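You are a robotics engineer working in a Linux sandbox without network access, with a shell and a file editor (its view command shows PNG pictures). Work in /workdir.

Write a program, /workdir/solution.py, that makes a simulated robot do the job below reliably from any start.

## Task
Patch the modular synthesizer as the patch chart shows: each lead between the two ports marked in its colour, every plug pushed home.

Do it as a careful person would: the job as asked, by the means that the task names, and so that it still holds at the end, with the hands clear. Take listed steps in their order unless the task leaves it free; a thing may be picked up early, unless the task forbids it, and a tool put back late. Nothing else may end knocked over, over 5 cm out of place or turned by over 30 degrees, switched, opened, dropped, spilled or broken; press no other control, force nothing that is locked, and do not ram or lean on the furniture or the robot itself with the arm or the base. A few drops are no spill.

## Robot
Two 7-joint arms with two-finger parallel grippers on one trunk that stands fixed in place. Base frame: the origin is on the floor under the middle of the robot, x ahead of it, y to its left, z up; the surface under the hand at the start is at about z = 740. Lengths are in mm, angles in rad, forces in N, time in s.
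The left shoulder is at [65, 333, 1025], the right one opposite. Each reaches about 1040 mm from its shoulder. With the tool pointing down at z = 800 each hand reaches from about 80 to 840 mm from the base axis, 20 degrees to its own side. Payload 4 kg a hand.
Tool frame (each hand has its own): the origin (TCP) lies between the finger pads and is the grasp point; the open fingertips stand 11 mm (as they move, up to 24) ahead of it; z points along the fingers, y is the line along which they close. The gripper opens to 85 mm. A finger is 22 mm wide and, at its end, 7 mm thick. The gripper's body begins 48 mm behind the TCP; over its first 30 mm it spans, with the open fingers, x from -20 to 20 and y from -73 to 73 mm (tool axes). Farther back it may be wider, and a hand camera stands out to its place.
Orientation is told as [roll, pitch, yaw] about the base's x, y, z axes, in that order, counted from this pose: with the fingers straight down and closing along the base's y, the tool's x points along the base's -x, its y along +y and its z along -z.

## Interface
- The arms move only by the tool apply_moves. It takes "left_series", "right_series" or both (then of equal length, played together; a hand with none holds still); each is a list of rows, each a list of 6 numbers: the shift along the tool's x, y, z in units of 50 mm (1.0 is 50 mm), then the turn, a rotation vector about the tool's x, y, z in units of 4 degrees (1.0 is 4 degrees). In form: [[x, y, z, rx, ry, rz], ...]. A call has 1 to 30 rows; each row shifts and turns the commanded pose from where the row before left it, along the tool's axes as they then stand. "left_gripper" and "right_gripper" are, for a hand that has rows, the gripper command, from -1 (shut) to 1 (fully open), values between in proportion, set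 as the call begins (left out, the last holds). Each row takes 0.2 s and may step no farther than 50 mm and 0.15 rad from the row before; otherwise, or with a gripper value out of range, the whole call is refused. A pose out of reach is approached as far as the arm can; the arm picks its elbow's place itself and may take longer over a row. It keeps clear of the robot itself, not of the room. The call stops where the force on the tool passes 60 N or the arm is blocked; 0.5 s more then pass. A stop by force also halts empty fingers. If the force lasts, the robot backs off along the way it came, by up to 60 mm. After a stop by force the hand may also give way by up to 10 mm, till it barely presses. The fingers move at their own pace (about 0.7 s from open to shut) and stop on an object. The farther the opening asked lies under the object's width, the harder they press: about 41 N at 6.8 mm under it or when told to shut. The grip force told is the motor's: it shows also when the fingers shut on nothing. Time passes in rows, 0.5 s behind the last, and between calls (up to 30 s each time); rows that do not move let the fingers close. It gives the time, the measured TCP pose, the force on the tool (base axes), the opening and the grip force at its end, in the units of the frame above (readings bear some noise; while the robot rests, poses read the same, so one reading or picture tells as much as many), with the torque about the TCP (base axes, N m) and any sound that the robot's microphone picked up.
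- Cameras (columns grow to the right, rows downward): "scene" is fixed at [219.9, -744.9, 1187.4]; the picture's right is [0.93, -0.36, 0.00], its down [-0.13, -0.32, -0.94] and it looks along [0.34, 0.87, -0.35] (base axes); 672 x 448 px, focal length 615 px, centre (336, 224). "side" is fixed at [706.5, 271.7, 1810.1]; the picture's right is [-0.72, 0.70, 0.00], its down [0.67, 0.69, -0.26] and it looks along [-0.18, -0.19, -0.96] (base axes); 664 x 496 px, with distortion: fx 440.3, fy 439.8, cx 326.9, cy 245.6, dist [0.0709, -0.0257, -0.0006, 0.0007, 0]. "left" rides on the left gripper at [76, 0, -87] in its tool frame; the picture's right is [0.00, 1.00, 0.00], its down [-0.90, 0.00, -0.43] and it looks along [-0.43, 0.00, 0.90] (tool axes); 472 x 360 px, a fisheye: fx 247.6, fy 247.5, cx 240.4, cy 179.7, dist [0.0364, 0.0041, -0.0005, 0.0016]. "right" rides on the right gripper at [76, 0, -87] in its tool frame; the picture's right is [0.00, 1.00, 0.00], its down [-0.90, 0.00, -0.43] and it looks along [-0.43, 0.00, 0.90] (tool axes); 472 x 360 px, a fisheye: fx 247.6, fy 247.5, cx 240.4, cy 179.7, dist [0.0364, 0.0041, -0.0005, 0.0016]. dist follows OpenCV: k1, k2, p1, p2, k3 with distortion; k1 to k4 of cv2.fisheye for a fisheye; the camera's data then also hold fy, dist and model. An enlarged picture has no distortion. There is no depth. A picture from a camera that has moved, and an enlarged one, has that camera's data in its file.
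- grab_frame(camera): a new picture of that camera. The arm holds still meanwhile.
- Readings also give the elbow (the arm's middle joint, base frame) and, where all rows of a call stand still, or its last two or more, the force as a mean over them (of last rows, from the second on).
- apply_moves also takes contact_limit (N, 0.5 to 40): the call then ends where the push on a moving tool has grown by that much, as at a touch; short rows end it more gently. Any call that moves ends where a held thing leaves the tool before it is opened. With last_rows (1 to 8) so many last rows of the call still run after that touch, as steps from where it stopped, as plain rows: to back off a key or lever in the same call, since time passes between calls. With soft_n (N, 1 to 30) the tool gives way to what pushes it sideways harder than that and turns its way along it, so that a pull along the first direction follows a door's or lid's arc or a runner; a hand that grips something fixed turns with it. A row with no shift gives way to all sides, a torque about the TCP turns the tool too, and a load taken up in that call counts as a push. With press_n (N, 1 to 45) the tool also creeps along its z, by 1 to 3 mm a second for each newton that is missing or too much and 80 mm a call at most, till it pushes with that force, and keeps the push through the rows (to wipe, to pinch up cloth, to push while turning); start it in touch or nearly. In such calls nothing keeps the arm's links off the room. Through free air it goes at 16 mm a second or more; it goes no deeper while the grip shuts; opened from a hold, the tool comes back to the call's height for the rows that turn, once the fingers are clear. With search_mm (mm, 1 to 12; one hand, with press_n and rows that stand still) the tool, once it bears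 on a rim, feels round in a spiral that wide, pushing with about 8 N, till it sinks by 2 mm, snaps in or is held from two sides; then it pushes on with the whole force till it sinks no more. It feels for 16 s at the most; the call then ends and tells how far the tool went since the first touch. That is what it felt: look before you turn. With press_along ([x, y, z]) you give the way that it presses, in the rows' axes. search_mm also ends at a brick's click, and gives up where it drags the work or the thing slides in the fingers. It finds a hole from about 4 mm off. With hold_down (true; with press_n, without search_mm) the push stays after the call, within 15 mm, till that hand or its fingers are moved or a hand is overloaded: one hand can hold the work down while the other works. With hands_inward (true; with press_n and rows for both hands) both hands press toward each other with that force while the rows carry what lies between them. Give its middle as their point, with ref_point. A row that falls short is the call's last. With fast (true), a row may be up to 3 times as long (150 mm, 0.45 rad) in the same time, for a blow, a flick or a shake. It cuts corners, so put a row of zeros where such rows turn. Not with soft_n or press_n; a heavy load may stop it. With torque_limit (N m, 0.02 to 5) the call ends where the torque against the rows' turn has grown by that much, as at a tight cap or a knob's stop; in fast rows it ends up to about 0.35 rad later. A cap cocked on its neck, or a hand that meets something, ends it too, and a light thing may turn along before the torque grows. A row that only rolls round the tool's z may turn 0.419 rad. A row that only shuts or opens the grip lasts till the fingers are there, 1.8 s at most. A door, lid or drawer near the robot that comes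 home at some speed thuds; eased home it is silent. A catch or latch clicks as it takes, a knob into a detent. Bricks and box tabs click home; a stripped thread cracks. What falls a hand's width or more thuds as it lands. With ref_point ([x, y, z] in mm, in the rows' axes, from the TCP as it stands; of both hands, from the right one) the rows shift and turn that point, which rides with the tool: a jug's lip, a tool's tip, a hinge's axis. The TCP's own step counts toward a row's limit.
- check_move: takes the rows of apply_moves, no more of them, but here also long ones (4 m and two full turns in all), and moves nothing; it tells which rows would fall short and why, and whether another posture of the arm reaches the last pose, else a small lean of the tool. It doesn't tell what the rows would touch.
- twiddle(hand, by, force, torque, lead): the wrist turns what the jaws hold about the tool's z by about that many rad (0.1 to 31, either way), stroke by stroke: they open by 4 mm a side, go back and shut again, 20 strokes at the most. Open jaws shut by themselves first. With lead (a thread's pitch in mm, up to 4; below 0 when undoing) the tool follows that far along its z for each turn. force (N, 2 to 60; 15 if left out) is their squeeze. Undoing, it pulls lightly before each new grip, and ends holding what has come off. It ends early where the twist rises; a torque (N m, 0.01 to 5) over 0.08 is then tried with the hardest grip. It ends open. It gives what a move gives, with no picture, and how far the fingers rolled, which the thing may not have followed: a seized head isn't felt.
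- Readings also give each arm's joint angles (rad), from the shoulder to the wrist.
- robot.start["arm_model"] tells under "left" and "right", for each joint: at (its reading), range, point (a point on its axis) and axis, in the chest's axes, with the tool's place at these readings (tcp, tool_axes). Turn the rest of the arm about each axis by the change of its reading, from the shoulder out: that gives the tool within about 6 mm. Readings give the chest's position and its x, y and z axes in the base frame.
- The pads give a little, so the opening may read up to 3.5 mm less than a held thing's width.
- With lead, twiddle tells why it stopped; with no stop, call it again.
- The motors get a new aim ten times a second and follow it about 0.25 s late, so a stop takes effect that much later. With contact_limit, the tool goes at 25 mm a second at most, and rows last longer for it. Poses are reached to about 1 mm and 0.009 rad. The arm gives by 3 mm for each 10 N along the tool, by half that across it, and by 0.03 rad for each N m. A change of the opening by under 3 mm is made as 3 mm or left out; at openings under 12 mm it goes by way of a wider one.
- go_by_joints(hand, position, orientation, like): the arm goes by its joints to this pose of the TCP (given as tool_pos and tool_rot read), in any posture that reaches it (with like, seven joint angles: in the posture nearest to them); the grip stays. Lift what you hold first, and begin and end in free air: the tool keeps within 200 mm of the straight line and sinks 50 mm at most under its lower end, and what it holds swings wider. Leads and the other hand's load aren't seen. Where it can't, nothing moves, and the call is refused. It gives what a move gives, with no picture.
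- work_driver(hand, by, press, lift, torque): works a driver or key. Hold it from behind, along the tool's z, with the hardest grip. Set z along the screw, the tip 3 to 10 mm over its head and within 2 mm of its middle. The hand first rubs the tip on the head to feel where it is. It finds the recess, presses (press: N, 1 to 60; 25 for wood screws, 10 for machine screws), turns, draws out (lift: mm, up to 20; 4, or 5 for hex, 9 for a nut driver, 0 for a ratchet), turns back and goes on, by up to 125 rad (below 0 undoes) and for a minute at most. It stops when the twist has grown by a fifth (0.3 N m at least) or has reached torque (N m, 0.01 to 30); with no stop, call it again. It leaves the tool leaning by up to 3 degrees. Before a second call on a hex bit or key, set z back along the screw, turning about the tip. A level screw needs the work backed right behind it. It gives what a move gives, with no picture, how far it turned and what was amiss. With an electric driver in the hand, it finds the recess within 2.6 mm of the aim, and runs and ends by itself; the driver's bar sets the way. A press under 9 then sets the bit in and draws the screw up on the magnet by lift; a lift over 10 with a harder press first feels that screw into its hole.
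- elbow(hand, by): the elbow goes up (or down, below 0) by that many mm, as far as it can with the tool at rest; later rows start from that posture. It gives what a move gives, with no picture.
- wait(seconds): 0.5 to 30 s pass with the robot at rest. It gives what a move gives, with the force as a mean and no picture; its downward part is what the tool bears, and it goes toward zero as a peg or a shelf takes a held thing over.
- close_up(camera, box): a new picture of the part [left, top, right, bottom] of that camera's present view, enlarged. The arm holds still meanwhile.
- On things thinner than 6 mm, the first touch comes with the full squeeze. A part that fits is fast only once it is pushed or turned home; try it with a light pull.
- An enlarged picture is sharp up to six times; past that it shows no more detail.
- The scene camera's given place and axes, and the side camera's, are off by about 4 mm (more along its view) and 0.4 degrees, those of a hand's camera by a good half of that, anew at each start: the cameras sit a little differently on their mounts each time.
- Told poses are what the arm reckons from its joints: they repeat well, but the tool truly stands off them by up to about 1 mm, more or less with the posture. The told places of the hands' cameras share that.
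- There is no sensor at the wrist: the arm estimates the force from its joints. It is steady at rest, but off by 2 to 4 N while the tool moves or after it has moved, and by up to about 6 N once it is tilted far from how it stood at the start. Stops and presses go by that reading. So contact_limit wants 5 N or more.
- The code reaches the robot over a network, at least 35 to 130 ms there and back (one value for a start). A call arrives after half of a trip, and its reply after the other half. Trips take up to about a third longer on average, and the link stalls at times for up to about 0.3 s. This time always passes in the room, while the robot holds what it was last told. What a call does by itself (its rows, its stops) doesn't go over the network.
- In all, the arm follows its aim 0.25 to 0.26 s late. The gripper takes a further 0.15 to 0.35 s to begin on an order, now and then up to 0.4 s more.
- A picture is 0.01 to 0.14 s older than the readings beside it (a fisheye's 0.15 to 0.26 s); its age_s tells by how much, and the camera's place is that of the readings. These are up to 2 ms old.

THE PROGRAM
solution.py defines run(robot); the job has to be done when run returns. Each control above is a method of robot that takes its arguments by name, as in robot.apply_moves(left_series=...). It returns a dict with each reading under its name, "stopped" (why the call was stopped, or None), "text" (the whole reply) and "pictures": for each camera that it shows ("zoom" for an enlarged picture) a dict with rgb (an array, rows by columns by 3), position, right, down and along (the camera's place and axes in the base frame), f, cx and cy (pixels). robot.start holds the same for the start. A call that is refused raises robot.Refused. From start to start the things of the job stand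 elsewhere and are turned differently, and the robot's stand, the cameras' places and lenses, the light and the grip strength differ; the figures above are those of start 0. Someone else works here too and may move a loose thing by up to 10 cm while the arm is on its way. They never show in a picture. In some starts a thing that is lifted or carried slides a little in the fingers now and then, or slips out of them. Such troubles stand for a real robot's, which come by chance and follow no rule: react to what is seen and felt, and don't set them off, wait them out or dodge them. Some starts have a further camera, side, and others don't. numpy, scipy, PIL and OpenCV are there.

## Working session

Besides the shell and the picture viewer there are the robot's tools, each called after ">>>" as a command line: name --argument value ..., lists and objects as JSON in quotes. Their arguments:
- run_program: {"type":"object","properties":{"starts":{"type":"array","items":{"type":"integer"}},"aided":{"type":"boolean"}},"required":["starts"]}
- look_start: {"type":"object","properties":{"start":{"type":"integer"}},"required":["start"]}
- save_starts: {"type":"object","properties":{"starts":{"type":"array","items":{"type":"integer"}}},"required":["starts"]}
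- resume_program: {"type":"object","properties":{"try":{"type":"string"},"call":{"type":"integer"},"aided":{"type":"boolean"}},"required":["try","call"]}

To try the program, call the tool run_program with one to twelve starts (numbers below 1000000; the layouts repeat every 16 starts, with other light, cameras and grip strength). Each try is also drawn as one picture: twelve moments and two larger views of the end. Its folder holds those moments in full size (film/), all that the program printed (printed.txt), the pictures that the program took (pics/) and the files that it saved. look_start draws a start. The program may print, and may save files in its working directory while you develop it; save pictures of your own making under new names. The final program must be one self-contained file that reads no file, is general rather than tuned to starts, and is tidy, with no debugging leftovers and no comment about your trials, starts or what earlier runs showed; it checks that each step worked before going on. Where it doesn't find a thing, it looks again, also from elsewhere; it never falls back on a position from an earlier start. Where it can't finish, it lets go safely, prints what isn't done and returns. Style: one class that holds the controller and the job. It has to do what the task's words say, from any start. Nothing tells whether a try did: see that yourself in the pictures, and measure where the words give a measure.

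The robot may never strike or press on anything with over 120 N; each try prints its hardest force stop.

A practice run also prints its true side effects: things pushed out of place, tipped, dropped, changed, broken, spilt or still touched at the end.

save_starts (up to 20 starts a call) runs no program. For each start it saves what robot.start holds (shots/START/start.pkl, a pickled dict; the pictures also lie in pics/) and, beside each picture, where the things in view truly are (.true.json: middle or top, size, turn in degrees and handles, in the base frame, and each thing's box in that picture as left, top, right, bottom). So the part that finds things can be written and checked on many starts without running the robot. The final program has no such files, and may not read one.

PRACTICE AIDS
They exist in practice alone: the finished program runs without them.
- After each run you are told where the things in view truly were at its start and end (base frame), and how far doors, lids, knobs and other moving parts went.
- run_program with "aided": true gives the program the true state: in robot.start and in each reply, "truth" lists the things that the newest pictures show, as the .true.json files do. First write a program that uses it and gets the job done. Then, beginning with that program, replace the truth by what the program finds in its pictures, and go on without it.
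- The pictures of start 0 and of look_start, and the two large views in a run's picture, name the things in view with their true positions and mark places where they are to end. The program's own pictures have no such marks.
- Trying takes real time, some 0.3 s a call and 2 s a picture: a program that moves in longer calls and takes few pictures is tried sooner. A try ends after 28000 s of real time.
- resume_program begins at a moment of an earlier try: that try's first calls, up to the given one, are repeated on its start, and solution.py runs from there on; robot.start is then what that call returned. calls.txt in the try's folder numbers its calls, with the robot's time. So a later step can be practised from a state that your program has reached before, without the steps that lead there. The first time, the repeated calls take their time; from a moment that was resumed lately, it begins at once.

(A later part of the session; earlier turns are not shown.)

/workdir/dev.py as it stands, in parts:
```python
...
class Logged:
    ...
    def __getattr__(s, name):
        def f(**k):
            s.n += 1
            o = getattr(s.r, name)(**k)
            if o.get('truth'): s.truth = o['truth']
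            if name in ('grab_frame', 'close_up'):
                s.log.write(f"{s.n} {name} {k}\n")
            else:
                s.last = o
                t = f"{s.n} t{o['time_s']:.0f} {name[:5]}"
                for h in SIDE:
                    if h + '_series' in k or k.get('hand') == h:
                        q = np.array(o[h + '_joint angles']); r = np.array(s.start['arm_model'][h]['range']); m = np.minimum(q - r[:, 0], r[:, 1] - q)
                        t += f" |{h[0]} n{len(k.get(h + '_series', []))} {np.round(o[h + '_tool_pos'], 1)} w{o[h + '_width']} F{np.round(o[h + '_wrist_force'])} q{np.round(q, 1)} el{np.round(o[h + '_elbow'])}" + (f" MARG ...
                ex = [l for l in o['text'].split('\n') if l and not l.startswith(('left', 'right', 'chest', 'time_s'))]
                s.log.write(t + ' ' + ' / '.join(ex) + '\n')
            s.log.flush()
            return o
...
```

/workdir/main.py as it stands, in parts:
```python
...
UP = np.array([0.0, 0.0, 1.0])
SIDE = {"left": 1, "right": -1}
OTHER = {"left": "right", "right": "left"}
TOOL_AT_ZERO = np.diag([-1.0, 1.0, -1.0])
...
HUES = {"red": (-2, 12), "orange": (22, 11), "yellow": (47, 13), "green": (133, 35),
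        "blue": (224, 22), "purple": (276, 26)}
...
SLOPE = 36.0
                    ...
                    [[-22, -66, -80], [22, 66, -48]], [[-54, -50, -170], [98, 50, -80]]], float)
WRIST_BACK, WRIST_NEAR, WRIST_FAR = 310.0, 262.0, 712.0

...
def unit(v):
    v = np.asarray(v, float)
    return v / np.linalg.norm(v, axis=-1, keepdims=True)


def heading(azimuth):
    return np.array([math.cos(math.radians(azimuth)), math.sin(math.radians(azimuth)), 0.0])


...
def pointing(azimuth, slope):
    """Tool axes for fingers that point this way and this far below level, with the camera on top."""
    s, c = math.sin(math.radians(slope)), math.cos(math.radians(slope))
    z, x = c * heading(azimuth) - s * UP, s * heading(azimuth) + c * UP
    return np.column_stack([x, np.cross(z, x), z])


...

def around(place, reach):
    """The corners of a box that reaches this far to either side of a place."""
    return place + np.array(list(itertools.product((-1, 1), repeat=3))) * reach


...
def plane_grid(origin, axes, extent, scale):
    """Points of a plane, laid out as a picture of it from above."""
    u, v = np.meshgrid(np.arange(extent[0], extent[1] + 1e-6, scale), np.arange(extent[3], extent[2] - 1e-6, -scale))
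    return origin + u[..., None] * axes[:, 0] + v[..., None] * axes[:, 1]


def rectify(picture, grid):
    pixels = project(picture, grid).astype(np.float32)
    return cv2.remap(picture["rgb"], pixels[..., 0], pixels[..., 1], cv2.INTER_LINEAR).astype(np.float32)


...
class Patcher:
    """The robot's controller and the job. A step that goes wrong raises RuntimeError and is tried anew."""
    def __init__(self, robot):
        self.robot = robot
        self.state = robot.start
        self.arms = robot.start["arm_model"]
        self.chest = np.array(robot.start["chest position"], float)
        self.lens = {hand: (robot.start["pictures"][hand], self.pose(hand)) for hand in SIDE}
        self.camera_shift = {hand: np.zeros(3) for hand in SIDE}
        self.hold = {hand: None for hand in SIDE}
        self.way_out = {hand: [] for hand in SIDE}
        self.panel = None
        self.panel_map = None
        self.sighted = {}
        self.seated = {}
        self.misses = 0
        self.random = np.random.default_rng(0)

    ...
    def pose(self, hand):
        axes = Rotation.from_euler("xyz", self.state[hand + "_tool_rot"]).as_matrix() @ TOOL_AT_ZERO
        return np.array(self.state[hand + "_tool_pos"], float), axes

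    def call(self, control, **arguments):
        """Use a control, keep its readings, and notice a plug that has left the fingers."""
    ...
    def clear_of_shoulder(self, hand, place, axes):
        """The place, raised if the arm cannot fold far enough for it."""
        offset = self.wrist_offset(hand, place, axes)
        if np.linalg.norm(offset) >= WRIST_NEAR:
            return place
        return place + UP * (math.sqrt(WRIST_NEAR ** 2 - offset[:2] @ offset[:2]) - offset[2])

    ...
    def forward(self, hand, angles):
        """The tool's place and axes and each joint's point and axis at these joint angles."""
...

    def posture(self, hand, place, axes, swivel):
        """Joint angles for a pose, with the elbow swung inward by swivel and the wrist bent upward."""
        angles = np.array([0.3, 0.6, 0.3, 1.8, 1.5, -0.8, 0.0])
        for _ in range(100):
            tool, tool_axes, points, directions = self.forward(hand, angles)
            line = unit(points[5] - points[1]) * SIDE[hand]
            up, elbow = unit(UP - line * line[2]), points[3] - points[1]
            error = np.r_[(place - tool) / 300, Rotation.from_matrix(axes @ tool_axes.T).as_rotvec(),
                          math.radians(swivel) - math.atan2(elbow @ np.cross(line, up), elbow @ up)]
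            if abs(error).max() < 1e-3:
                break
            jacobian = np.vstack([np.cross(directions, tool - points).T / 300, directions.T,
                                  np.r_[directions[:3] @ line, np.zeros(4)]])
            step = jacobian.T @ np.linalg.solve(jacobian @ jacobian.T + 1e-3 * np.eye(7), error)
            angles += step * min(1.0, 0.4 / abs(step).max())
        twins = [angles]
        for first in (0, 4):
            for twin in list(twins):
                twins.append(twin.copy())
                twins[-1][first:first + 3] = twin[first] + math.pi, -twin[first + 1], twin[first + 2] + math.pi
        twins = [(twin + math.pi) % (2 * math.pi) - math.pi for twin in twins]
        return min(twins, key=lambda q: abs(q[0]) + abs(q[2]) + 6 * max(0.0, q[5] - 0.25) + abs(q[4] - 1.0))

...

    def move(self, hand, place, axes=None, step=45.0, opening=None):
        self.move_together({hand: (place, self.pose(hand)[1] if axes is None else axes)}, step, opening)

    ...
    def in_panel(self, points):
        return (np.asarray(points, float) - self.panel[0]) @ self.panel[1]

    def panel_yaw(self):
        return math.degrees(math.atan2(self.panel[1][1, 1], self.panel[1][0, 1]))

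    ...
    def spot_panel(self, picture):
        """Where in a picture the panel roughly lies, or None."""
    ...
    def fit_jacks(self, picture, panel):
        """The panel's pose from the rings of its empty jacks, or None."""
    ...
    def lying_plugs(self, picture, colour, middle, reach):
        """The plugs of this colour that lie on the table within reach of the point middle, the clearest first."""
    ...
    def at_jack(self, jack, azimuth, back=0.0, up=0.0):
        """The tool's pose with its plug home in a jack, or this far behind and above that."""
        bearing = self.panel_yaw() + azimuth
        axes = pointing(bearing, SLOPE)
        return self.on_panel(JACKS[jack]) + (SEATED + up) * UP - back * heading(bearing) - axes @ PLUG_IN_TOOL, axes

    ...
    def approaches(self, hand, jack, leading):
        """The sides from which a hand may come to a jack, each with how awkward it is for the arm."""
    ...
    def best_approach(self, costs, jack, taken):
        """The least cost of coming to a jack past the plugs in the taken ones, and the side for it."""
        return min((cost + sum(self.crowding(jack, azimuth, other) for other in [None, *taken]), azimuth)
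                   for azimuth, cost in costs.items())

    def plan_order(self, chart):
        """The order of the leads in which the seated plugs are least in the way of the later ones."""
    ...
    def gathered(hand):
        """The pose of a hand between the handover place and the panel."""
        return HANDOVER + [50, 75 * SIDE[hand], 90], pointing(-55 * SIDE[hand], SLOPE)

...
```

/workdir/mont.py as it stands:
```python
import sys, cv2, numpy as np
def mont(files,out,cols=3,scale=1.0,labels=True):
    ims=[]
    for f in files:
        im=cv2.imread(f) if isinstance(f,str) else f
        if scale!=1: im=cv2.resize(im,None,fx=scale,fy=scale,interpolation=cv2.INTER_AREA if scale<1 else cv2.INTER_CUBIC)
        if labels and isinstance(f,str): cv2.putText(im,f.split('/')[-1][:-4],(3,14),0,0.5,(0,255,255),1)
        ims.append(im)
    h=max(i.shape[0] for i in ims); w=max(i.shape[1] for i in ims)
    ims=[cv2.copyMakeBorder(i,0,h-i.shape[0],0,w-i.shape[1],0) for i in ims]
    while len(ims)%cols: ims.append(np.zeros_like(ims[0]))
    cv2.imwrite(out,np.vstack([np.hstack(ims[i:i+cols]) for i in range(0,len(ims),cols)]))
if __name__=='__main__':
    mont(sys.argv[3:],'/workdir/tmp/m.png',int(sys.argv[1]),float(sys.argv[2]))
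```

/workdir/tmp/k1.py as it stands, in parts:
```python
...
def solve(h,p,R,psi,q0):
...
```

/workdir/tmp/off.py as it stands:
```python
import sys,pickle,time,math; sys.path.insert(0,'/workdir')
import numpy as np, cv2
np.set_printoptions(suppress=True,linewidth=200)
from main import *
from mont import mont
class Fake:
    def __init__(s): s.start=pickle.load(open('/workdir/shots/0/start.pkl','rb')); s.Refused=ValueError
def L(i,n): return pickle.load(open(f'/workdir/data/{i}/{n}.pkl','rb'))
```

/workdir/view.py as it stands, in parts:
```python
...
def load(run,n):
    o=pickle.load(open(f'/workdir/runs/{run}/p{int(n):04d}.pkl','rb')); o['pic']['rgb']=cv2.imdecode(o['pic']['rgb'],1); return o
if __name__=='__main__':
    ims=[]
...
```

View /workdir/tmp/m.png

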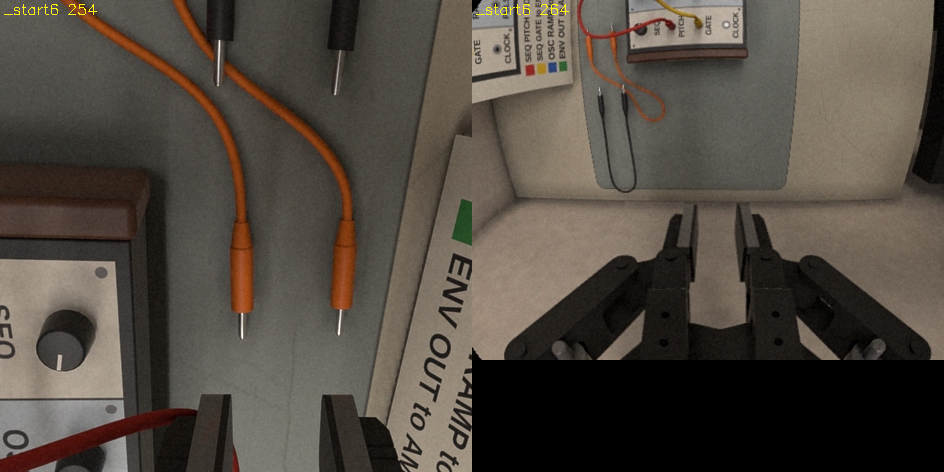

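```bash
cd /workdir
cat tmp/v8.py | head -30; python3 - <<'E'
import json,glob
j=json.load(open(glob.glob('/workdir/shots/0/pics/*scene.true.json')[0]))
print(type(j)); 
T=j if isinstance(j,list) else j.get('things',j)
for t in T: print({k:v for k,v in t.items() if k!='box'})
E
```

```text
from off import *
ch={'red':[(0,0),(1,0)],'yellow':[(0,1),(2,0)],'blue':[(1,1),(3,0)],'green':[(2,1),(4,1)],'orange':[(3,2),(4,0)],'purple':[(3,1),(5,1)],'black':[(4,2),(5,0)]}
for i in (0,1,6,9,11,13):
    P=Patcher(Fake()); p=P.spot_panel(L(i,'S0')['pic']); f=P.fit_jacks(L(i,'S1')['pic'],p); P.panel=(np.r_[f[0][:2],789.3],f[1])
    t=time.time(); o=P.plan_order(ch); print(i,P.panel[0].round(),round(P.panel_yaw()),round(time.time()-t,1)); taken=[]
    s=''
    for c in o:
        s+=' '+c
        for h,j in zip(SIDE,ch[c]):
            cost,az=P.best_approach(P.approaches(h,j,h=='left'),j,taken); taken.append(j); s+=f' {az}/{cost:.0f}'
    print(s)
<class 'dict'>
{'name': 'red lead', 'centre': [454.0, 420.0, 742.0], 'corners': [[412.0, 462.0, 742.0], [471.0, 348.0, 744.0], [506.0, 367.0, 744.0], [442.0, 478.0, 742.0]], 'top_z': 744.0}
{'name': 'red plug', 'centre': [481.0, 329.0, 744.0], 'size': [9.0, 9.0, 49.0], 'yaw': 65.0, 'tilt': 90, 'foot_top_z': [740.0, 749.0]}
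{'name': 'red plug', 'centre': [516.0, 348.0, 744.0], 'size': [9.0, 9.0, 49.0], 'yaw': 172.0, 'tilt': 90, 'foot_top_z': [740.0, 749.0]}
{'name': 'yellow lead', 'centre': [516.0, -204.0, 742.0], 'corners': [[459.0, -157.0, 744.0], [534.0, -260.0, 742.0], [562.0, -241.0, 742.0], [492.0, -134.0, 744.0]], 'top_z': 744.0}
{'name': 'yellow plug', 'centre': [447.0, -138.0, 744.0], 'size': [9.0, 9.0, 49.0], 'yaw': -171.0, 'tilt': 90, 'foot_top_z': [740.0, 749.0]}
{'name': 'yellow plug', 'centre': [480.0, -116.0, 744.0], 'size': [9.0, 9.0, 49.0], 'yaw': 61.0, 'tilt': 90, 'foot_top_z': [740.0, 749.0]}
{'name': 'blue lead', 'centre': [588.0, 416.0, 742.0], 'corners': [[569.0, 472.0, 742.0], [570.0, 344.0, 744.0], [610.0, 345.0, 744.0], [603.0, 473.0, 742.0]], 'top_z': 744.0}
{'name': 'blue plug', 'centre': [570.0, 322.0, 744.0], 'size': [9.0, 9.0, 49.0], 'yaw': 38.0, 'tilt': 90, 'foot_top_z': [740.0, 749.0]}
{'name': 'blue plug', 'centre': [610.0, 323.0, 744.0], 'size': [9.0, 9.0, 49.0], 'yaw': 145.0, 'tilt': 90, 'foot_top_z': [740.0, 749.0]}
{'name': 'green lead', 'centre': [624.0, -214.0, 742.0], 'corners': [[604.0, -143.0, 744.0], [608.0, -270.0, 742.0], [642.0, -270.0, 742.0], [644.0, -142.0, 744.0]], 'top_z': 744.0}
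{'name': 'green plug', 'centre': [604.0, -120.0, 744.0], 'size': [9.0, 9.0, 49.0], 'yaw': 155.0, 'tilt': 90, 'foot_top_z': [740.0, 749.0]}
{'name': 'green plug', 'centre': [644.0, -120.0, 744.0], 'size': [9.0, 9.0, 49.0], 'yaw': 27.0, 'tilt': 90, 'foot_top_z': [740.0, 749.0]}
{'name': 'orange lead', 'centre': [664.0, 402.0, 742.0], 'corners': [[647.0, 459.0, 742.0], [644.0, 331.0, 744.0], [684.0, 331.0, 744.0], [681.0, 459.0, 742.0]], 'top_z': 744.0}
{'name': 'orange plug', 'centre': [644.0, 309.0, 744.0], 'size': [9.0, 9.0, 49.0], 'yaw': 43.0, 'tilt': 90, 'foot_top_z': [740.0, 749.0]}
{'name': 'orange plug', 'centre': [684.0, 309.0, 744.0], 'size': [9.0, 9.0, 49.0], 'yaw': 136.0, 'tilt': 90, 'foot_top_z': [740.0, 749.0]}
{'name': 'purple lead', 'centre': [750.0, -247.0, 742.0], 'corners': [[708.0, -187.0, 744.0], [753.0, -306.0, 742.0], [785.0, -295.0, 742.0], [746.0, -174.0, 744.0]], 'top_z': 744.0}
```

```bash
cd /workdir/tmp && ls ../data/0 && cat > lay.py <<'E'
from off import *
out={}; ims=[]
for i in range(16):
    P=Patcher(Fake()); p=P.spot_panel(L(i,'S0')['pic']); f=P.fit_jacks(L(i,'S1')['pic'],p); P.panel=(np.r_[f[0][:2],789.3],f[1])
    pl={}
    for n in ('L0','R0'):
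        pic=L(i,n)['pic']
        for c in [*HUES,'black']:
            r=P.lying_plugs(pic,c,np.array([650,(350 if n=='L0' else -150),744.]),330)
            if r and c not in pl: pl[c]=r
    out[i]=(P.panel,pl)
    S=pickle.load(open(f'/workdir/shots/{i}/start.pkl','rb'))
    g=plane_grid(np.array([0,0,740.]),np.column_stack([heading(-90),heading(0),UP]),(-600,500,150,1000),3.5)
    im=rectify(S['pictures']['scene'],g).astype(np.uint8)[:,:,::-1].copy()
    def px(p): return (int((-p[1]+600)/3.5),int((1000-p[0])/3.5))
    for x in (300,400): cv2.line(im,px([x,-200]),px([x,300]),(255,255,255),1)
    for c,r in pl.items():
        for s,p,a in r: cv2.line(im,px(p+26*a),px(p-23*a),(0,255,255),1)
    cv2.putText(im,str(i),(3,14),0,0.5,(0,255,255),1); ims.append(im)
    print(i,P.panel[0].round(),round(P.panel_yaw()),{c:[tuple(int(v) for v in P.in_panel(p)[:2]) for s,p,a in r] for c,r in pl.items()})
pickle.dump(out,open('lay.pkl','wb'))
mont(ims,'/workdir/tmp/m.png',4,1.0)
E
python3 lay.py
```

```text
C0.pkl
C0.png
C1.pkl
C1.png
L0.pkl
L0.png
La.pkl
La.png
Lb.pkl
Lb.png
Lf.pkl
Lf.png
R0.pkl
R0.png
Ra.pkl
Ra.png
Rb.pkl
Rb.png
Rf.pkl
Rf.png
S0.pkl
S0.png
S1.pkl
S1.png
calls.txt
film
film.png
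pics
printed.txt
solution.py
0 [575.  97. 789.] -8 {'red': [(-238, -95), (-215, -126)], 'orange': [(-219, 36), (-225, 75)], 'blue': [(-228, 1), (-221, -37)], 'black': [(-277, 113), (-290, 150)], 'yellow': [(229, -61), (257, -91)], 'green': [(216, 61), (210, 101)], 'purple': [(248, 165), (229, 200)]}
1 [652.  98. 789.] -8 {'red': [(-220, -168), (-197, -200)], 'orange': [(-235, -43), (-243, -4)], 'blue': [(-97, -157), (-100, -117)], 'black': [(-254, 24), (-263, 63)], 'yellow': [(155, -147), (138, -182)], 'green': [(271, -25), (279, -65)], 'purple': [(258, 88), (238, 122)]}
2 [650.  90. 789.] 9 {'red': [(-241, -187), (-213, -158)], 'orange': [(-257, 42), (-252, 81)], 'blue': [(-245, 3), (-253, -35)], 'black': [(-222, 151), (-232, 113)], 'yellow': [(185, -206), (169, -242)], 'green': [(238, -81), (241, -42)], 'purple': [(259, 22), (269, 61)]}
3 [608.  93. 789.] 10 {'red': [(-227, -99), (-237, -138)], 'orange': [(-229, 69), (-218, 107)], 'blue': [(-221, -3), (-214, 35)], 'black': [(-212, 165), (-201, 203)], 'yellow': [(235, -126), (215, -87)], 'green': [(250, -6), (228, -39)], 'purple': [(260, 28), (263, 68)]}
4 [651.  90. 789.] -1 {'red': [(-156, -188), (-137, -223)], 'orange': [(-262, -16), (-259, 23)], 'blue': [(-260, -95), (-261, -54)], 'black': [(-208, 99), (-210, 139)], 'yellow': [(174, -170), (200, -200)], 'green': [(106, -150), (83, -117)], 'purple': [(215, -21), (209, -60)]}
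5 [615.  96. 789.] 4 {'red': [(-232, -73), (-233, -113)], 'orange': [(-218, 35), (-214, 75)], 'blue': [(-119, -152), (-131, -115)], 'black': [(-220, 102), (-218, 141)], 'yellow': [(100, -158), (92, -197)], 'green': [(242, 11), (228, -25)], 'purple': [(276, 85), (268, 47)]}
6 [651. 103. 789.] 1 {'red': [(-109, -107), (-109, -146)], 'orange': [(-124, 127), (-127, 167)], 'blue': [(-229, 7), (-235, -31)], 'black': [(-219, 117), (-217, 156)], 'yellow': [(218, -56), (206, -94)], 'green': [(122, -94), (116, -134)], 'purple': [(253, 101), (238, 138)]}
7 [576. 102. 789.] -7 {'red': [(-137, -156), (-122, -193)], 'orange': [(-233, 86), (-224, 47)], 'blue': [(-231, -15), (-215, -52)], 'black': [(-264, 111), (-268, 151)], 'yellow': [(271, -25), (260, 12)], 'green': [(220, 56), (220, 96)], 'purple': [(216, 172), (218, 131)]}
8 [578.  83. 789.] 2 {'red': [(-137, -117), (-155, -152)], 'orange': [(-214, 72), (-203, 110)], 'blue': [(-223, -2), (-215, 36)], 'black': [(-194, 167), (-189, 206)], 'yellow': [(112, -135), (92, -170)], 'green': [(233, 26), (236, 66)], 'purple': [(211, 93), (213, 133)]}
9 [686. 186. 789.] 2 {'red': [(-256, -101), (-250, -140)], 'orange': [(-222, 7), (-225, 47)], 'blue': [(-105, -169), (-121, -133)], 'black': [(-216, 100), (-233, 136)], 'yellow': [(171, -141), (152, -106)], 'green': [(273, 1)], 'purple': [(239, 49), (222, 85)]}
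10 [696.  89. 789.] 10 {'red': [(-228, -121), (-257, -148)], 'orange': [(-223, 42), (-208, 79)], 'blue': [(-228, -13), (-234, -51)], 'black': [(-236, 119), (-226, 158)], 'yellow': [(117, -191), (122, -151)], 'green': [(222, -81), (226, -40)], 'purple': [(283, 29), (259, -2)]}
11 [578.  99. 789.] 6 {'red': [(-202, -120), (-204, -160)], 'orange': [(-245, 78), (-239, 117)], 'blue': [(-239, 0), (-233, 39)], 'black': [(-161, 263), (-148, 301)], 'yellow': [(217, -84), (214, -44)], 'green': [(224, 43), (224, 4)], 'purple': [(221, 103), (214, 142)]}
12 [623. 133. 789.] -1 {'red': [(-186, -177), (-189, -137)], 'orange': [(-243, 51), (-242, 91)], 'blue': [(-214, -57), (-206, -17)], 'black': [(-250, 173), (-241, 153)], 'yellow': [(223, -39), (211, -76)], 'green': [(233, 37), (222, 74)], 'purple': [(218, 116), (207, 154)]}
13 [689. 139. 789.] 7 {'red': [(-151, -156), (-150, -196)], 'orange': [(-270, 37), (-260, 76)], 'blue': [(-251, -38), (-239, 0)], 'black': [(-230, 171), (-232, 131)], 'yellow': [(202, -101), (180, -133)], 'green': [(244, -16), (238, -55)], 'purple': [(229, 30), (244, 67)]}
14 [628.  88. 789.] 4 {'red': [(-228, -82), (-224, -122)], 'orange': [(-232, 9), (-225, 47)], 'blue': [(-158, -184), (-157, -144)], 'black': [(-214, 81), (-214, 120)], 'yellow': [(157, -154), (151, -194)], 'green': [(211, -47), (210, -6)], 'purple': [(228, 30), (238, 67)]}
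15 [587.  90. 789.] 9 {'red': [(-242, -27), (-254, -65)], 'orange': [(-250, 109), (-243, 148)], 'blue': [(-246, 69), (-251, 29)], 'black': [(-191, 192), (-197, 231)], 'yellow': [(231, -82), (227, -122)], 'green': [(241, -32), (239, 7)], 'purple': [(263, 54), (274, 92)]}
```

View /workdir/tmp/m.png

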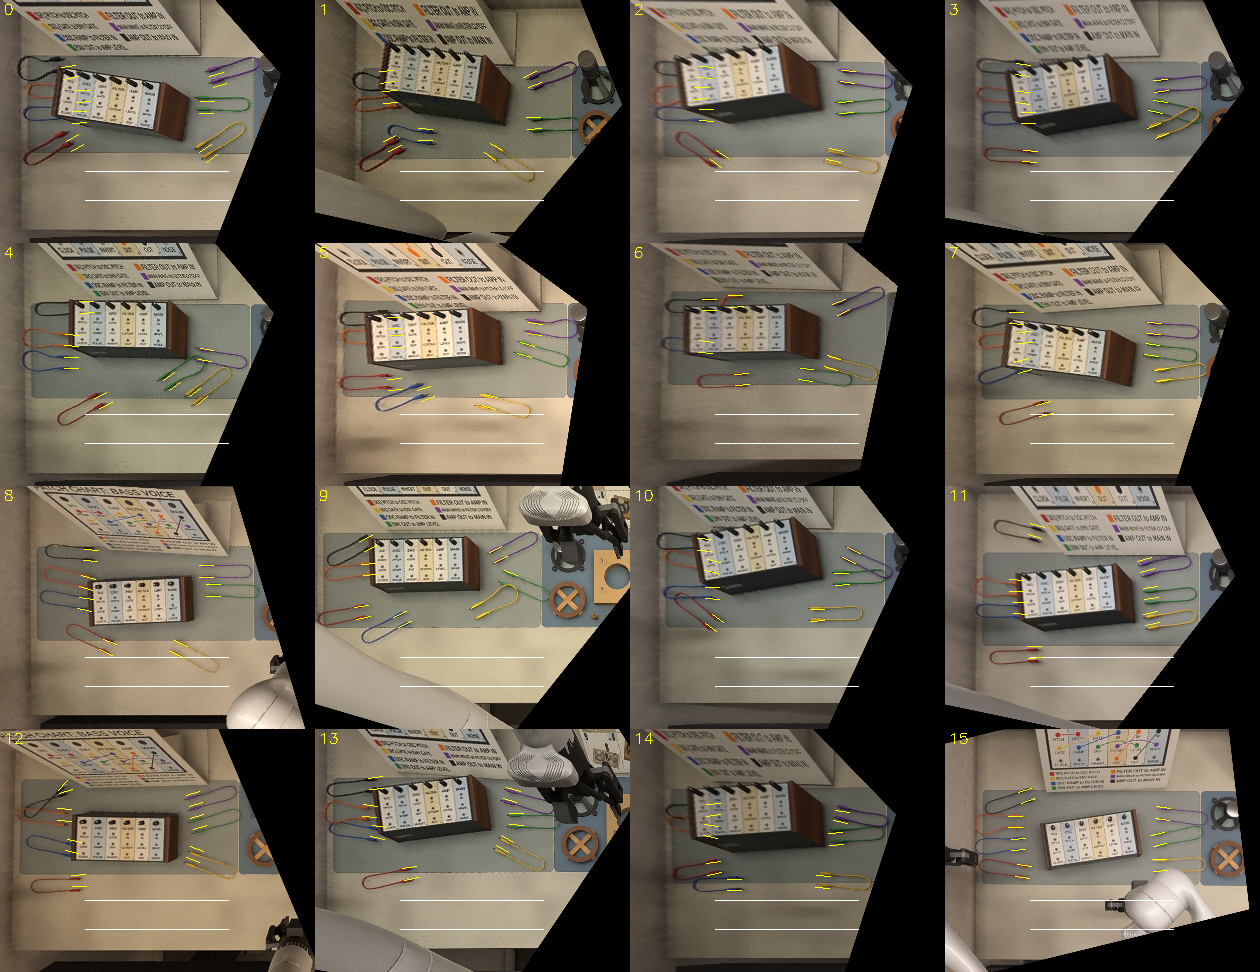

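```bash
cd /workdir && python3 - <<'E'
import re
s=open('main.py').read()

s=s.replace('''def around(place, reach):''','''def between(start, end, fraction):
    """The pose (place, axes) at this fraction of the straight way from one pose to another."""
    rotation = Rotation.from_matrix(start[1].T @ end[1]).as_rotvec()
    return start[0] + fraction * (end[0] - start[0]), start[1] @ cv2.Rodrigues(rotation * fraction)[0]


def apart(one, other):
    """The distance and the angle between two poses."""
    return np.linalg.norm(one[0] - other[0]), math.degrees(Rotation.from_matrix(one[1].T @ other[1]).magnitude())


def around(place, reach):''')

s=s.replace("WRIST_BACK, WRIST_NEAR, WRIST_FAR = 310.0, 262.0, 712.0","WRIST_BACK, WRIST_NEAR, WRIST_FAR = 310.0, 270.0, 712.0")

old=s[s.index("    def posture(self"):s.index("    def move(self, hand")]
new='''    def posture(self, hand, place, axes, smooth):
        """Joint angles for a pose with the elbow up and a little inward; if smooth, those nearest to the present ones."""
        swivel = np.interp(-axes[2, 2], [0.7, 0.95], [10, 25])
        angles = np.array([0.3, 0.6, 0.3, 1.8, 1.5, -0.8, 0.0])
        for _ in range(100):
            tool, tool_axes, points, directions = self.forward(hand, angles)
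            line = unit(points[5] - points[1]) * SIDE[hand]
            up, elbow = unit(UP - line * line[2]), points[3] - points[1]
            error = np.r_[(place - tool) / 300, Rotation.from_matrix(axes @ tool_axes.T).as_rotvec(),
                          math.radians(swivel) - math.atan2(elbow @ np.cross(line, up), elbow @ up)]
            if abs(error).max() < 1e-3:
                break
            jacobian = np.vstack([np.cross(directions, tool - points).T / 300, directions.T,
                                  np.r_[directions[:3] @ line, np.zeros(4)]])
            step = jacobian.T @ np.linalg.solve(jacobian @ jacobian.T + 1e-3 * np.eye(7), error)
            angles += step * min(1.0, 0.4 / abs(step).max())
        twins = [angles]
        for first in (0, 4):
            for twin in list(twins):
                twins.append(twin.copy())
                twins[-1][first:first + 3] = twin[first] + math.pi, -twin[first + 1], twin[first + 2] + math.pi
        twins = [(twin + math.pi) % (2 * math.pi) - math.pi for twin in twins]
        now = self.state[hand + "_joint angles"]
        return min(twins, key=lambda q: abs(q[0]) + abs(q[2]) + 6 * max(0.0, q[5] - 0.25) + abs(q[4] - 1.0)
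                   + smooth * 10 * abs(q[5] - now[5]))

    def swing(self, hand, place, axes, smooth=False):
        """Go to a pose by the joints, which also sets the arm's posture."""
        place = self.clear_of_shoulder(hand, np.asarray(place, float), axes)
        reply = self.call("go_by_joints", hand=hand, position=place.tolist(),
                          orientation=Rotation.from_matrix(axes @ TOOL_AT_ZERO).as_euler("xyz").tolist(),
                          like=self.posture(hand, place, axes, smooth).tolist())
        if reply["stopped"]:
            raise RuntimeError(f"the {hand} arm was stopped: {reply['stopped']}")

    def glide(self, targets):
        """Take one hand, or both by turns, along a straight way in short swings, so that no elbow strays."""
        starts = {hand: self.pose(hand) for hand in targets}
        piece = 70 if len(targets) == 2 else 170
        count = math.ceil(max(np.max(np.array(apart(starts[hand], targets[hand])) / [piece, 30]) for hand in targets))
        for fraction in np.arange(1, count + 1) / count:
            poses = {hand: between(starts[hand], targets[hand], fraction) for hand in targets}
            for hand in sorted(poses, key=lambda each: -apart(poses[each], self.pose(OTHER[each]))[0]):
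                self.swing(hand, *poses[hand], smooth=True)

    def rows(self, targets, step):
        """Rows that ease each hand along a straight way to its target, round the shoulder if need be."""
        def steps(hand, fractions):
            way = [between(self.pose(hand), targets[hand], fraction) for fraction in fractions]
            way[1:] = [(self.clear_of_shoulder(hand, place, axes), axes) for place, axes in way[1:]]
            return np.array([np.r_[a.T @ (q - p), np.degrees(Rotation.from_matrix(a.T @ b).as_rotvec())]
                             for (p, a), (q, b) in zip(way, way[1:])])

        count = 1
        while True:
            even = np.linspace(0, 1, count + 1)
            series = {hand: steps(hand, 0.5 * even + 0.25 * (1 - np.cos(math.pi * even))) for hand in targets}
            longest = max(max(np.linalg.norm(s[:, :3], axis=1).max() / step, np.linalg.norm(s[:, 3:], axis=1).max() / 8)
                          for s in series.values())
            if longest <= 1 or count > 80:
                return {hand: (s / [50, 50, 50, 4, 4, 4]).tolist() for hand, s in series.items()}
            count = max(count + 1, int(count * min(longest, 3)))

    def move_together(self, targets, step=45.0, opening=None):
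        """Move one or both hands by rows; where an arm falls short, it goes the rest of the way by its joints."""
        targets = {hand: (np.asarray(place, float), axes) for hand, (place, axes) in targets.items()}
        series = self.rows(targets, step)
        for first in range(0, len(next(iter(series.values()))), 29):
            arguments = {hand + "_series": rows[first:first + 29] + [[0.0] * 6] for hand, rows in series.items()}
            if opening is not None:
                arguments.update({hand + "_gripper": opening / 42.5 - 1 for hand in targets})
            stopped = self.call("apply_moves", **arguments)["stopped"]
            if stopped:
                raise RuntimeError(f"a move was stopped: {stopped}")
        for hand, (place, axes) in targets.items():
            distance, angle = apart(self.pose(hand), (self.clear_of_shoulder(hand, place, axes), axes))
            if distance > 12 or angle > 6:
                self.swing(hand, place, axes, smooth=True)

'''
s=s.replace(old,new)
open('main.py','w').write(s)
E
cat > tmp/s1.py <<'E'
from off import *
lay=pickle.load(open('lay.pkl','rb'))
ch={'red':[(0,0),(1,0)],'yellow':[(0,1),(2,0)],'blue':[(1,1),(3,0)],'green':[(2,1),(4,1)],'orange':[(3,2),(4,0)],'purple':[(3,1),(5,1)],'black':[(4,2),(5,0)]}
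class Sim(Patcher):
    def put(s,hand,q):
        t,a,_,_=s.forward(hand,q); s.state={**s.state,hand+'_joint angles':list(q),hand+'_tool_pos':t,hand+'_tool_rot':Rotation.from_matrix(a@TOOL_AT_ZERO).as_euler('xyz')}
    def swing(s,hand,place,axes,smooth=False):
        place=s.clear_of_shoulder(hand,np.asarray(place,float),axes)
        q0=np.array(s.state[hand+'_joint angles']); q1=s.posture(hand,place,axes,smooth)
        a=s.pose(hand); dev=0; ey=-1e9; low=0; rot=0
        for t in np.linspace(0,1,15):
            tool,ax,pts,_=s.forward(hand,q0+t*(q1-q0)); b=between(a,(place,axes),t); dev=max(dev,np.linalg.norm(tool-b[0])); low=min(low,tool[2]-b[0][2]); ey=max(ey,pts[3][1],pts[5][1]); rot=max(rot,apart(b,(tool,ax))[1])
        s.put(hand,q1); s.rec.append((hand,dev,low,ey,abs(q1-q0).max(),q1,pts[3],rot))
def summ(P,name):
    t=name
    for h in SIDE:
        R=[r for r in P.rec if r[0]==h]
        if R: t+=f' |{h[0]} n{len(R)} dev{max(r[1] for r in R):.0f} low{min(r[2] for r in R):.0f} ey{max(r[3] for r in R):.0f} dq{sum(r[4] for r in R):.1f} q{R[-1][5].round(1)} el{R[-1][6].round()}'
    P.rec=[]; return t
if __name__=='__main__':
  for i in map(int,sys.argv[1:]):
    P=Sim(Fake()); P.rec=[]; P.panel=lay[i][0]; print('layout',i,P.panel[0].round(),round(P.panel_yaw())); taken=[]
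    for c in P.plan_order(ch):
        for h in SIDE: P.swing(h,*P.gathered(h))
        P.rec=[]
        for h,j in zip(SIDE,ch[c]):
            az=P.best_approach(P.approaches(h,j,h=='left'),j,taken)[1]; taken.append(j)
            tg={h:P.at_jack(j,az,70,75)}
            if h=='left':
                b=P.panel_yaw()+az; tg['right']=tg[h][0]+165*heading(b-72),pointing(b+35,SLOPE)
            P.glide(tg); print(summ(P,f'{c[:3]} {h[0]} {az}'))
            side=SIDE[h]
            P.glide({h:(np.array([450.0, P.panel[0][1] + 225 if side > 0 else -230.0, 1070.0]),pointing(-80 * side, 72))}); print(summ(P,'     park'))
E
cd tmp && python3 s1.py 11
```

```text
layout 11 [578.  99. 789.] 6
red l -10 |l n3 dev36 low-8 ey336 dq6.0 q[ 1.3  0.2  1.   2.5 -0.2 -0.3 -0. ] el[  87.  262. 1439.] |r n3 dev6 low0 ey-62 dq1.3 q[ 1.   0.7  0.3  2.1 -0.1 -0.5 -0.2] el[ 209. -118. 1356.]
     park |l n3 dev78 low-14 ey434 dq5.9 q[ 0.7  0.3  1.3  1.6  2.5 -1.5 -1.1] el[ 176.  247. 1421.]
red r 10 |r n1 dev30 low0 ey82 dq1.3 q[ 1.3  0.8  0.3  1.8 -1.4 -0.5  0.7] el[ 157.  -56. 1329.]
     park |r n3 dev90 low-2 ey82 dq4.3 q[ 1.   0.3  1.3  1.7  2.5 -1.5 -1.3] el[ 143. -220. 1423.]
yel l 0 |l n3 dev50 low-14 ey348 dq5.2 q[ 1.4  0.2  0.9  2.5 -1.2 -0.5  0.5] el[  78.  247. 1437.] |r n3 dev3 low0 ey-106 dq0.8 q[ 0.9  0.6  0.3  2.1  0.4 -0.6 -0.4] el[ 230. -140. 1360.]
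     park |l n4 dev67 low-15 ey447 dq6.5 q[ 0.7  0.3  1.3  1.6  2.5 -1.5 -1.1] el[ 176.  247. 1421.]
yel r 10 |r n1 dev39 low0 ey34 dq1.5 q[ 1.2  0.7  0.3  1.9 -1.1 -0.5  0.5] el[ 163.  -75. 1343.]
     park |r n3 dev71 low-2 ey34 dq4.0 q[ 1.   0.3  1.3  1.7  2.5 -1.5 -1.3] el[ 143. -220. 1423.]
blu l 0 |l n3 dev25 low-2 ey280 dq3.2 q[ 1.1  0.5  0.4  2.5 -0.9 -0.7  0.1] el[ 161.  142. 1388.] |r n3 dev2 low0 ey-153 dq0.7 q[ 0.8  0.6  0.3  2.2  0.5 -0.7 -0.4] el[ 244. -165. 1366.]
     park |l n4 dev96 low-11 ey427 dq7.6 q[ 0.7  0.3  1.3  1.6  2.5 -1.5 -1.1] el[ 176.  247. 1421.]
blu r 10 |r n1 dev35 low0 ey-14 dq1.4 q[ 1.1  0.7  0.3  2.  -0.9 -0.5  0.3] el[ 172.  -94. 1355.]
     park |r n3 dev60 low-2 ey-14 dq3.7 q[ 1.   0.3  1.3  1.7  2.5 -1.5 -1.3] el[ 143. -220. 1423.]
pur l -10 |l n2 dev27 low0 ey280 dq2.0 q[ 1.1  0.6  0.3  2.4 -0.9 -0.6  0.1] el[ 161.  122. 1377.] |r n2 dev4 low0 ey-188 dq0.8 q[ 0.7  0.6  0.4  2.4  0.3 -0.8 -0.3] el[ 240. -188. 1378.]
     park |l n3 dev64 low-1 ey418 dq3.6 q[ 0.7  0.3  1.3  1.6  2.5 -1.5 -1.1] el[ 176.  247. 1421.]
pur r 10 |r n1 dev12 low0 ey-112 dq0.8 q[ 1.1  0.6  0.3  2.3 -0.5 -0.6 -0.1] el[ 179. -130. 1376.]
     park |r n3 dev52 low-1 ey-112 dq3.2 q[ 1.   0.3  1.3  1.7  2.5 -1.5 -1.3] el[ 143. -220. 1423.]
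ora l -10 |l n2 dev40 low0 ey280 dq2.1 q[ 1.2  0.6  0.4  2.4 -0.9 -0.7  0.1] el[ 137.  117. 1379.] |r n2 dev5 low0 ey-198 dq0.9 q[ 0.8  0.5  0.4  2.5  0.3 -0.7 -0.3] el[ 201. -198. 1399.]
     park |l n3 dev71 low-0 ey418 dq3.8 q[ 0.7  0.3  1.3  1.6  2.5 -1.5 -1.1] el[ 176.  247. 1421.]
ora r 35 |r n1 dev3 low0 ey-183 dq0.3 q[ 0.7  0.6  0.3  2.2  0.6 -0.7 -0.4] el[ 253. -183. 1369.]
     park |r n2 dev53 low-2 ey-183 dq2.1 q[ 1.   0.3  1.3  1.7  2.5 -1.5 -1.3] el[ 143. -220. 1423.]
gre l -10 |l n2 dev35 low-0 ey280 dq2.1 q[ 1.1  0.5  0.4  2.5 -0.7 -0.6  0. ] el[ 150.  166. 1402.] |r n2 dev6 low0 ey-161 dq1.0 q[ 0.8  0.6  0.3  2.3  0.2 -0.7 -0.3] el[ 221. -161. 1375.]
     park |l n3 dev73 low-0 ey418 dq3.5 q[ 0.7  0.3  1.3  1.6  2.5 -1.5 -1.1] el[ 176.  247. 1421.]
gre r 10 |r n1 dev14 low0 ey-65 dq0.8 q[ 1.2  0.6  0.3  2.2 -0.7 -0.6  0.1] el[ 163. -111. 1369.]
     park |r n3 dev55 low-1 ey-65 dq3.5 q[ 1.   0.3  1.3  1.7  2.5 -1.5 -1.3] el[ 143. -220. 1423.]
bla l 0 |l n3 dev24 low0 ey280 dq2.8 q[ 1.3  0.6  0.3  2.1 -1.6 -0.7  0.5] el[ 122.   82. 1359.] |r n3 dev1 low0 ey-251 dq0.3 q[ 0.4  0.6  0.4  2.4  0.9 -0.9 -0.4] el[ 276. -254. 1378.]
     park |l n4 dev137 low-15 ey418 dq7.4 q[ 0.7  0.3  1.3  1.6  2.5 -1.5 -1.1] el[ 176.  247. 1421.]
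bla r 85 |r n2 dev19 low-0 ey-254 dq1.3 q[ 0.1  0.9  0.2  1.4  1.9 -1.3 -0.9] el[ 394. -305. 1279.]
     park |r n2 dev6 low-5 ey-219 dq1.2 q[ 1.   0.3  1.3  1.7  2.5 -1.5 -1.3] el[ 143. -220. 1423.]
```

```bash
cd /workdir/tmp && cat > s2.py <<'E'
from s1 import *
import main
def show(P):
    for r in P.rec: print('   ',r[0][0],f'dev{r[1]:.0f} low{r[2]:.0f} ey{r[3]:.0f} dq{r[4]:.1f} rot{r[7]:.0f}',r[5].round(1),r[6].round())
    P.rec=[]
P=Sim(Fake()); P.rec=[]; P.panel=lay[11][0]
for j,az in (((0,0),-10),((0,1),0),((1,1),0),((4,2),0)):
    print(j)
    for h in SIDE: P.swing(h,*P.gathered(h))
    show(P)
    P.glide({'left':P.at_jack(j,az,70,75)}); show(P)
    q=P.state['left_joint angles']
    for sl,y in ((72,225),(90,225),(80,215)):
        P.put('left',np.array(q)); P.swing('left',np.array([450.0, P.panel[0][1] + y, 1070.0]),pointing(-80,sl)); show(P)
E
python3 s2.py
```

```text
(0, 0)
    l dev260 low-20 ey308 dq2.3 rot175 [ 0.6  0.3  0.5  2.4  1.2 -0.9 -0.6] [ 176.  253. 1422.]
    r dev181 low-34 ey-88 dq3.0 rot45 [ 0.6  0.3  0.5  2.4  1.2 -0.9 -0.6] [ 176. -253. 1422.]
    l dev8 low-2 ey280 dq1.0 rot4 [ 1.6  0.1  1.5  2.5  1.  -0.5 -0.8] [  69.  272. 1442.]
    l dev23 low0 ey275 dq1.2 rot3 [ 1.3  0.2  1.   2.5 -0.2 -0.3 -0. ] [  87.  262. 1439.]
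    l dev254 low0 ey418 dq2.8 rot45 [ 0.7  0.3  1.3  1.6  2.5 -1.5 -1.1] [ 176.  247. 1421.]
    l dev270 low-4 ey324 dq3.1 rot49 [ 0.9  0.3  1.2  1.6  2.8 -1.4 -1.4] [ 155.  224. 1421.]
    l dev259 low0 ey367 dq2.9 rot46 [ 0.8  0.3  1.3  1.6  2.7 -1.5 -1.3] [ 160.  233. 1422.]
(0, 1)
    l dev91 low-9 ey367 dq1.5 rot19 [ 0.6  0.3  0.5  2.4  1.2 -0.9 -0.6] [ 176.  253. 1422.]
    r dev0 low0 ey-253 dq0.0 rot0 [ 0.6  0.3  0.5  2.4  1.2 -0.9 -0.6] [ 176. -253. 1422.]
    l dev50 low-0 ey348 dq1.9 rot10 [-1.2 -0.1 -1.4  2.5  1.1 -0.5 -0.9] [  30.  284. 1442.]
    l dev27 low-0 ey303 dq1.2 rot5 [-0.7 -0.1 -1.   2.5 -0.1 -0.2 -0. ] [  12.  303. 1442.]
    l dev19 low-14 ey336 dq2.1 rot9 [ 1.4  0.2  0.9  2.5 -1.2 -0.5  0.5] [  78.  247. 1437.]
    l dev351 low0 ey418 dq3.7 rot62 [ 0.7  0.3  1.3  1.6  2.5 -1.5 -1.1] [ 176.  247. 1421.]
    l dev372 low-0 ey324 dq4.0 rot68 [ 0.9  0.3  1.2  1.6  2.8 -1.4 -1.4] [ 155.  224. 1421.]
    l dev359 low0 ey367 dq3.8 rot64 [ 0.8  0.3  1.3  1.6  2.7 -1.5 -1.3] [ 160.  233. 1422.]
(1, 1)
    l dev91 low-9 ey367 dq1.5 rot19 [ 0.6  0.3  0.5  2.4  1.2 -0.9 -0.6] [ 176.  253. 1422.]
    r dev0 low0 ey-253 dq0.0 rot0 [ 0.6  0.3  0.5  2.4  1.2 -0.9 -0.6] [ 176. -253. 1422.]
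    l dev8 low-2 ey280 dq1.0 rot4 [ 1.7  0.1  1.4  2.5  0.9 -0.5 -0.8] [  65.  270. 1442.]
    l dev25 low0 ey270 dq1.4 rot4 [ 1.7  0.1  1.1  2.5 -0.5 -0.3  0.2] [  63.  262. 1440.]
    l dev23 low0 ey262 dq0.8 rot2 [ 1.1  0.5  0.4  2.5 -0.9 -0.7  0.1] [ 161.  142. 1388.]
    l dev338 low0 ey418 dq3.5 rot53 [ 0.7  0.3  1.3  1.6  2.5 -1.5 -1.1] [ 176.  247. 1421.]
    l dev367 low-5 ey324 dq3.8 rot61 [ 0.9  0.3  1.2  1.6  2.8 -1.4 -1.4] [ 155.  224. 1421.]
    l dev350 low0 ey367 dq3.6 rot57 [ 0.8  0.3  1.3  1.6  2.7 -1.5 -1.3] [ 160.  233. 1422.]
(4, 2)
    l dev91 low-9 ey367 dq1.5 rot19 [ 0.6  0.3  0.5  2.4  1.2 -0.9 -0.6] [ 176.  253. 1422.]
    r dev0 low0 ey-253 dq0.0 rot0 [ 0.6  0.3  0.5  2.4  1.2 -0.9 -0.6] [ 176. -253. 1422.]
    l dev18 low0 ey280 dq0.8 rot3 [ 1.3  0.2  0.8  2.5  0.4 -0.5 -0.4] [  95.  243. 1435.]
    l dev24 low0 ey243 dq1.1 rot3 [ 1.3  0.5  0.4  2.4 -0.7 -0.6  0.1] [ 128.  139. 1393.]
    l dev19 low0 ey139 dq0.9 rot2 [ 1.3  0.6  0.3  2.1 -1.6 -0.7  0.5] [ 122.   82. 1359.]
    l dev418 low0 ey418 dq4.2 rot70 [ 0.7  0.3  1.3  1.6  2.5 -1.5 -1.1] [ 176.  247. 1421.]
    l dev440 low0 ey324 dq4.4 rot77 [ 0.9  0.3  1.2  1.6  2.8 -1.4 -1.4] [ 155.  224. 1421.]
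    l dev427 low0 ey367 dq4.3 rot73 [ 0.8  0.3  1.3  1.6  2.7 -1.5 -1.3] [ 160.  233. 1422.]
```

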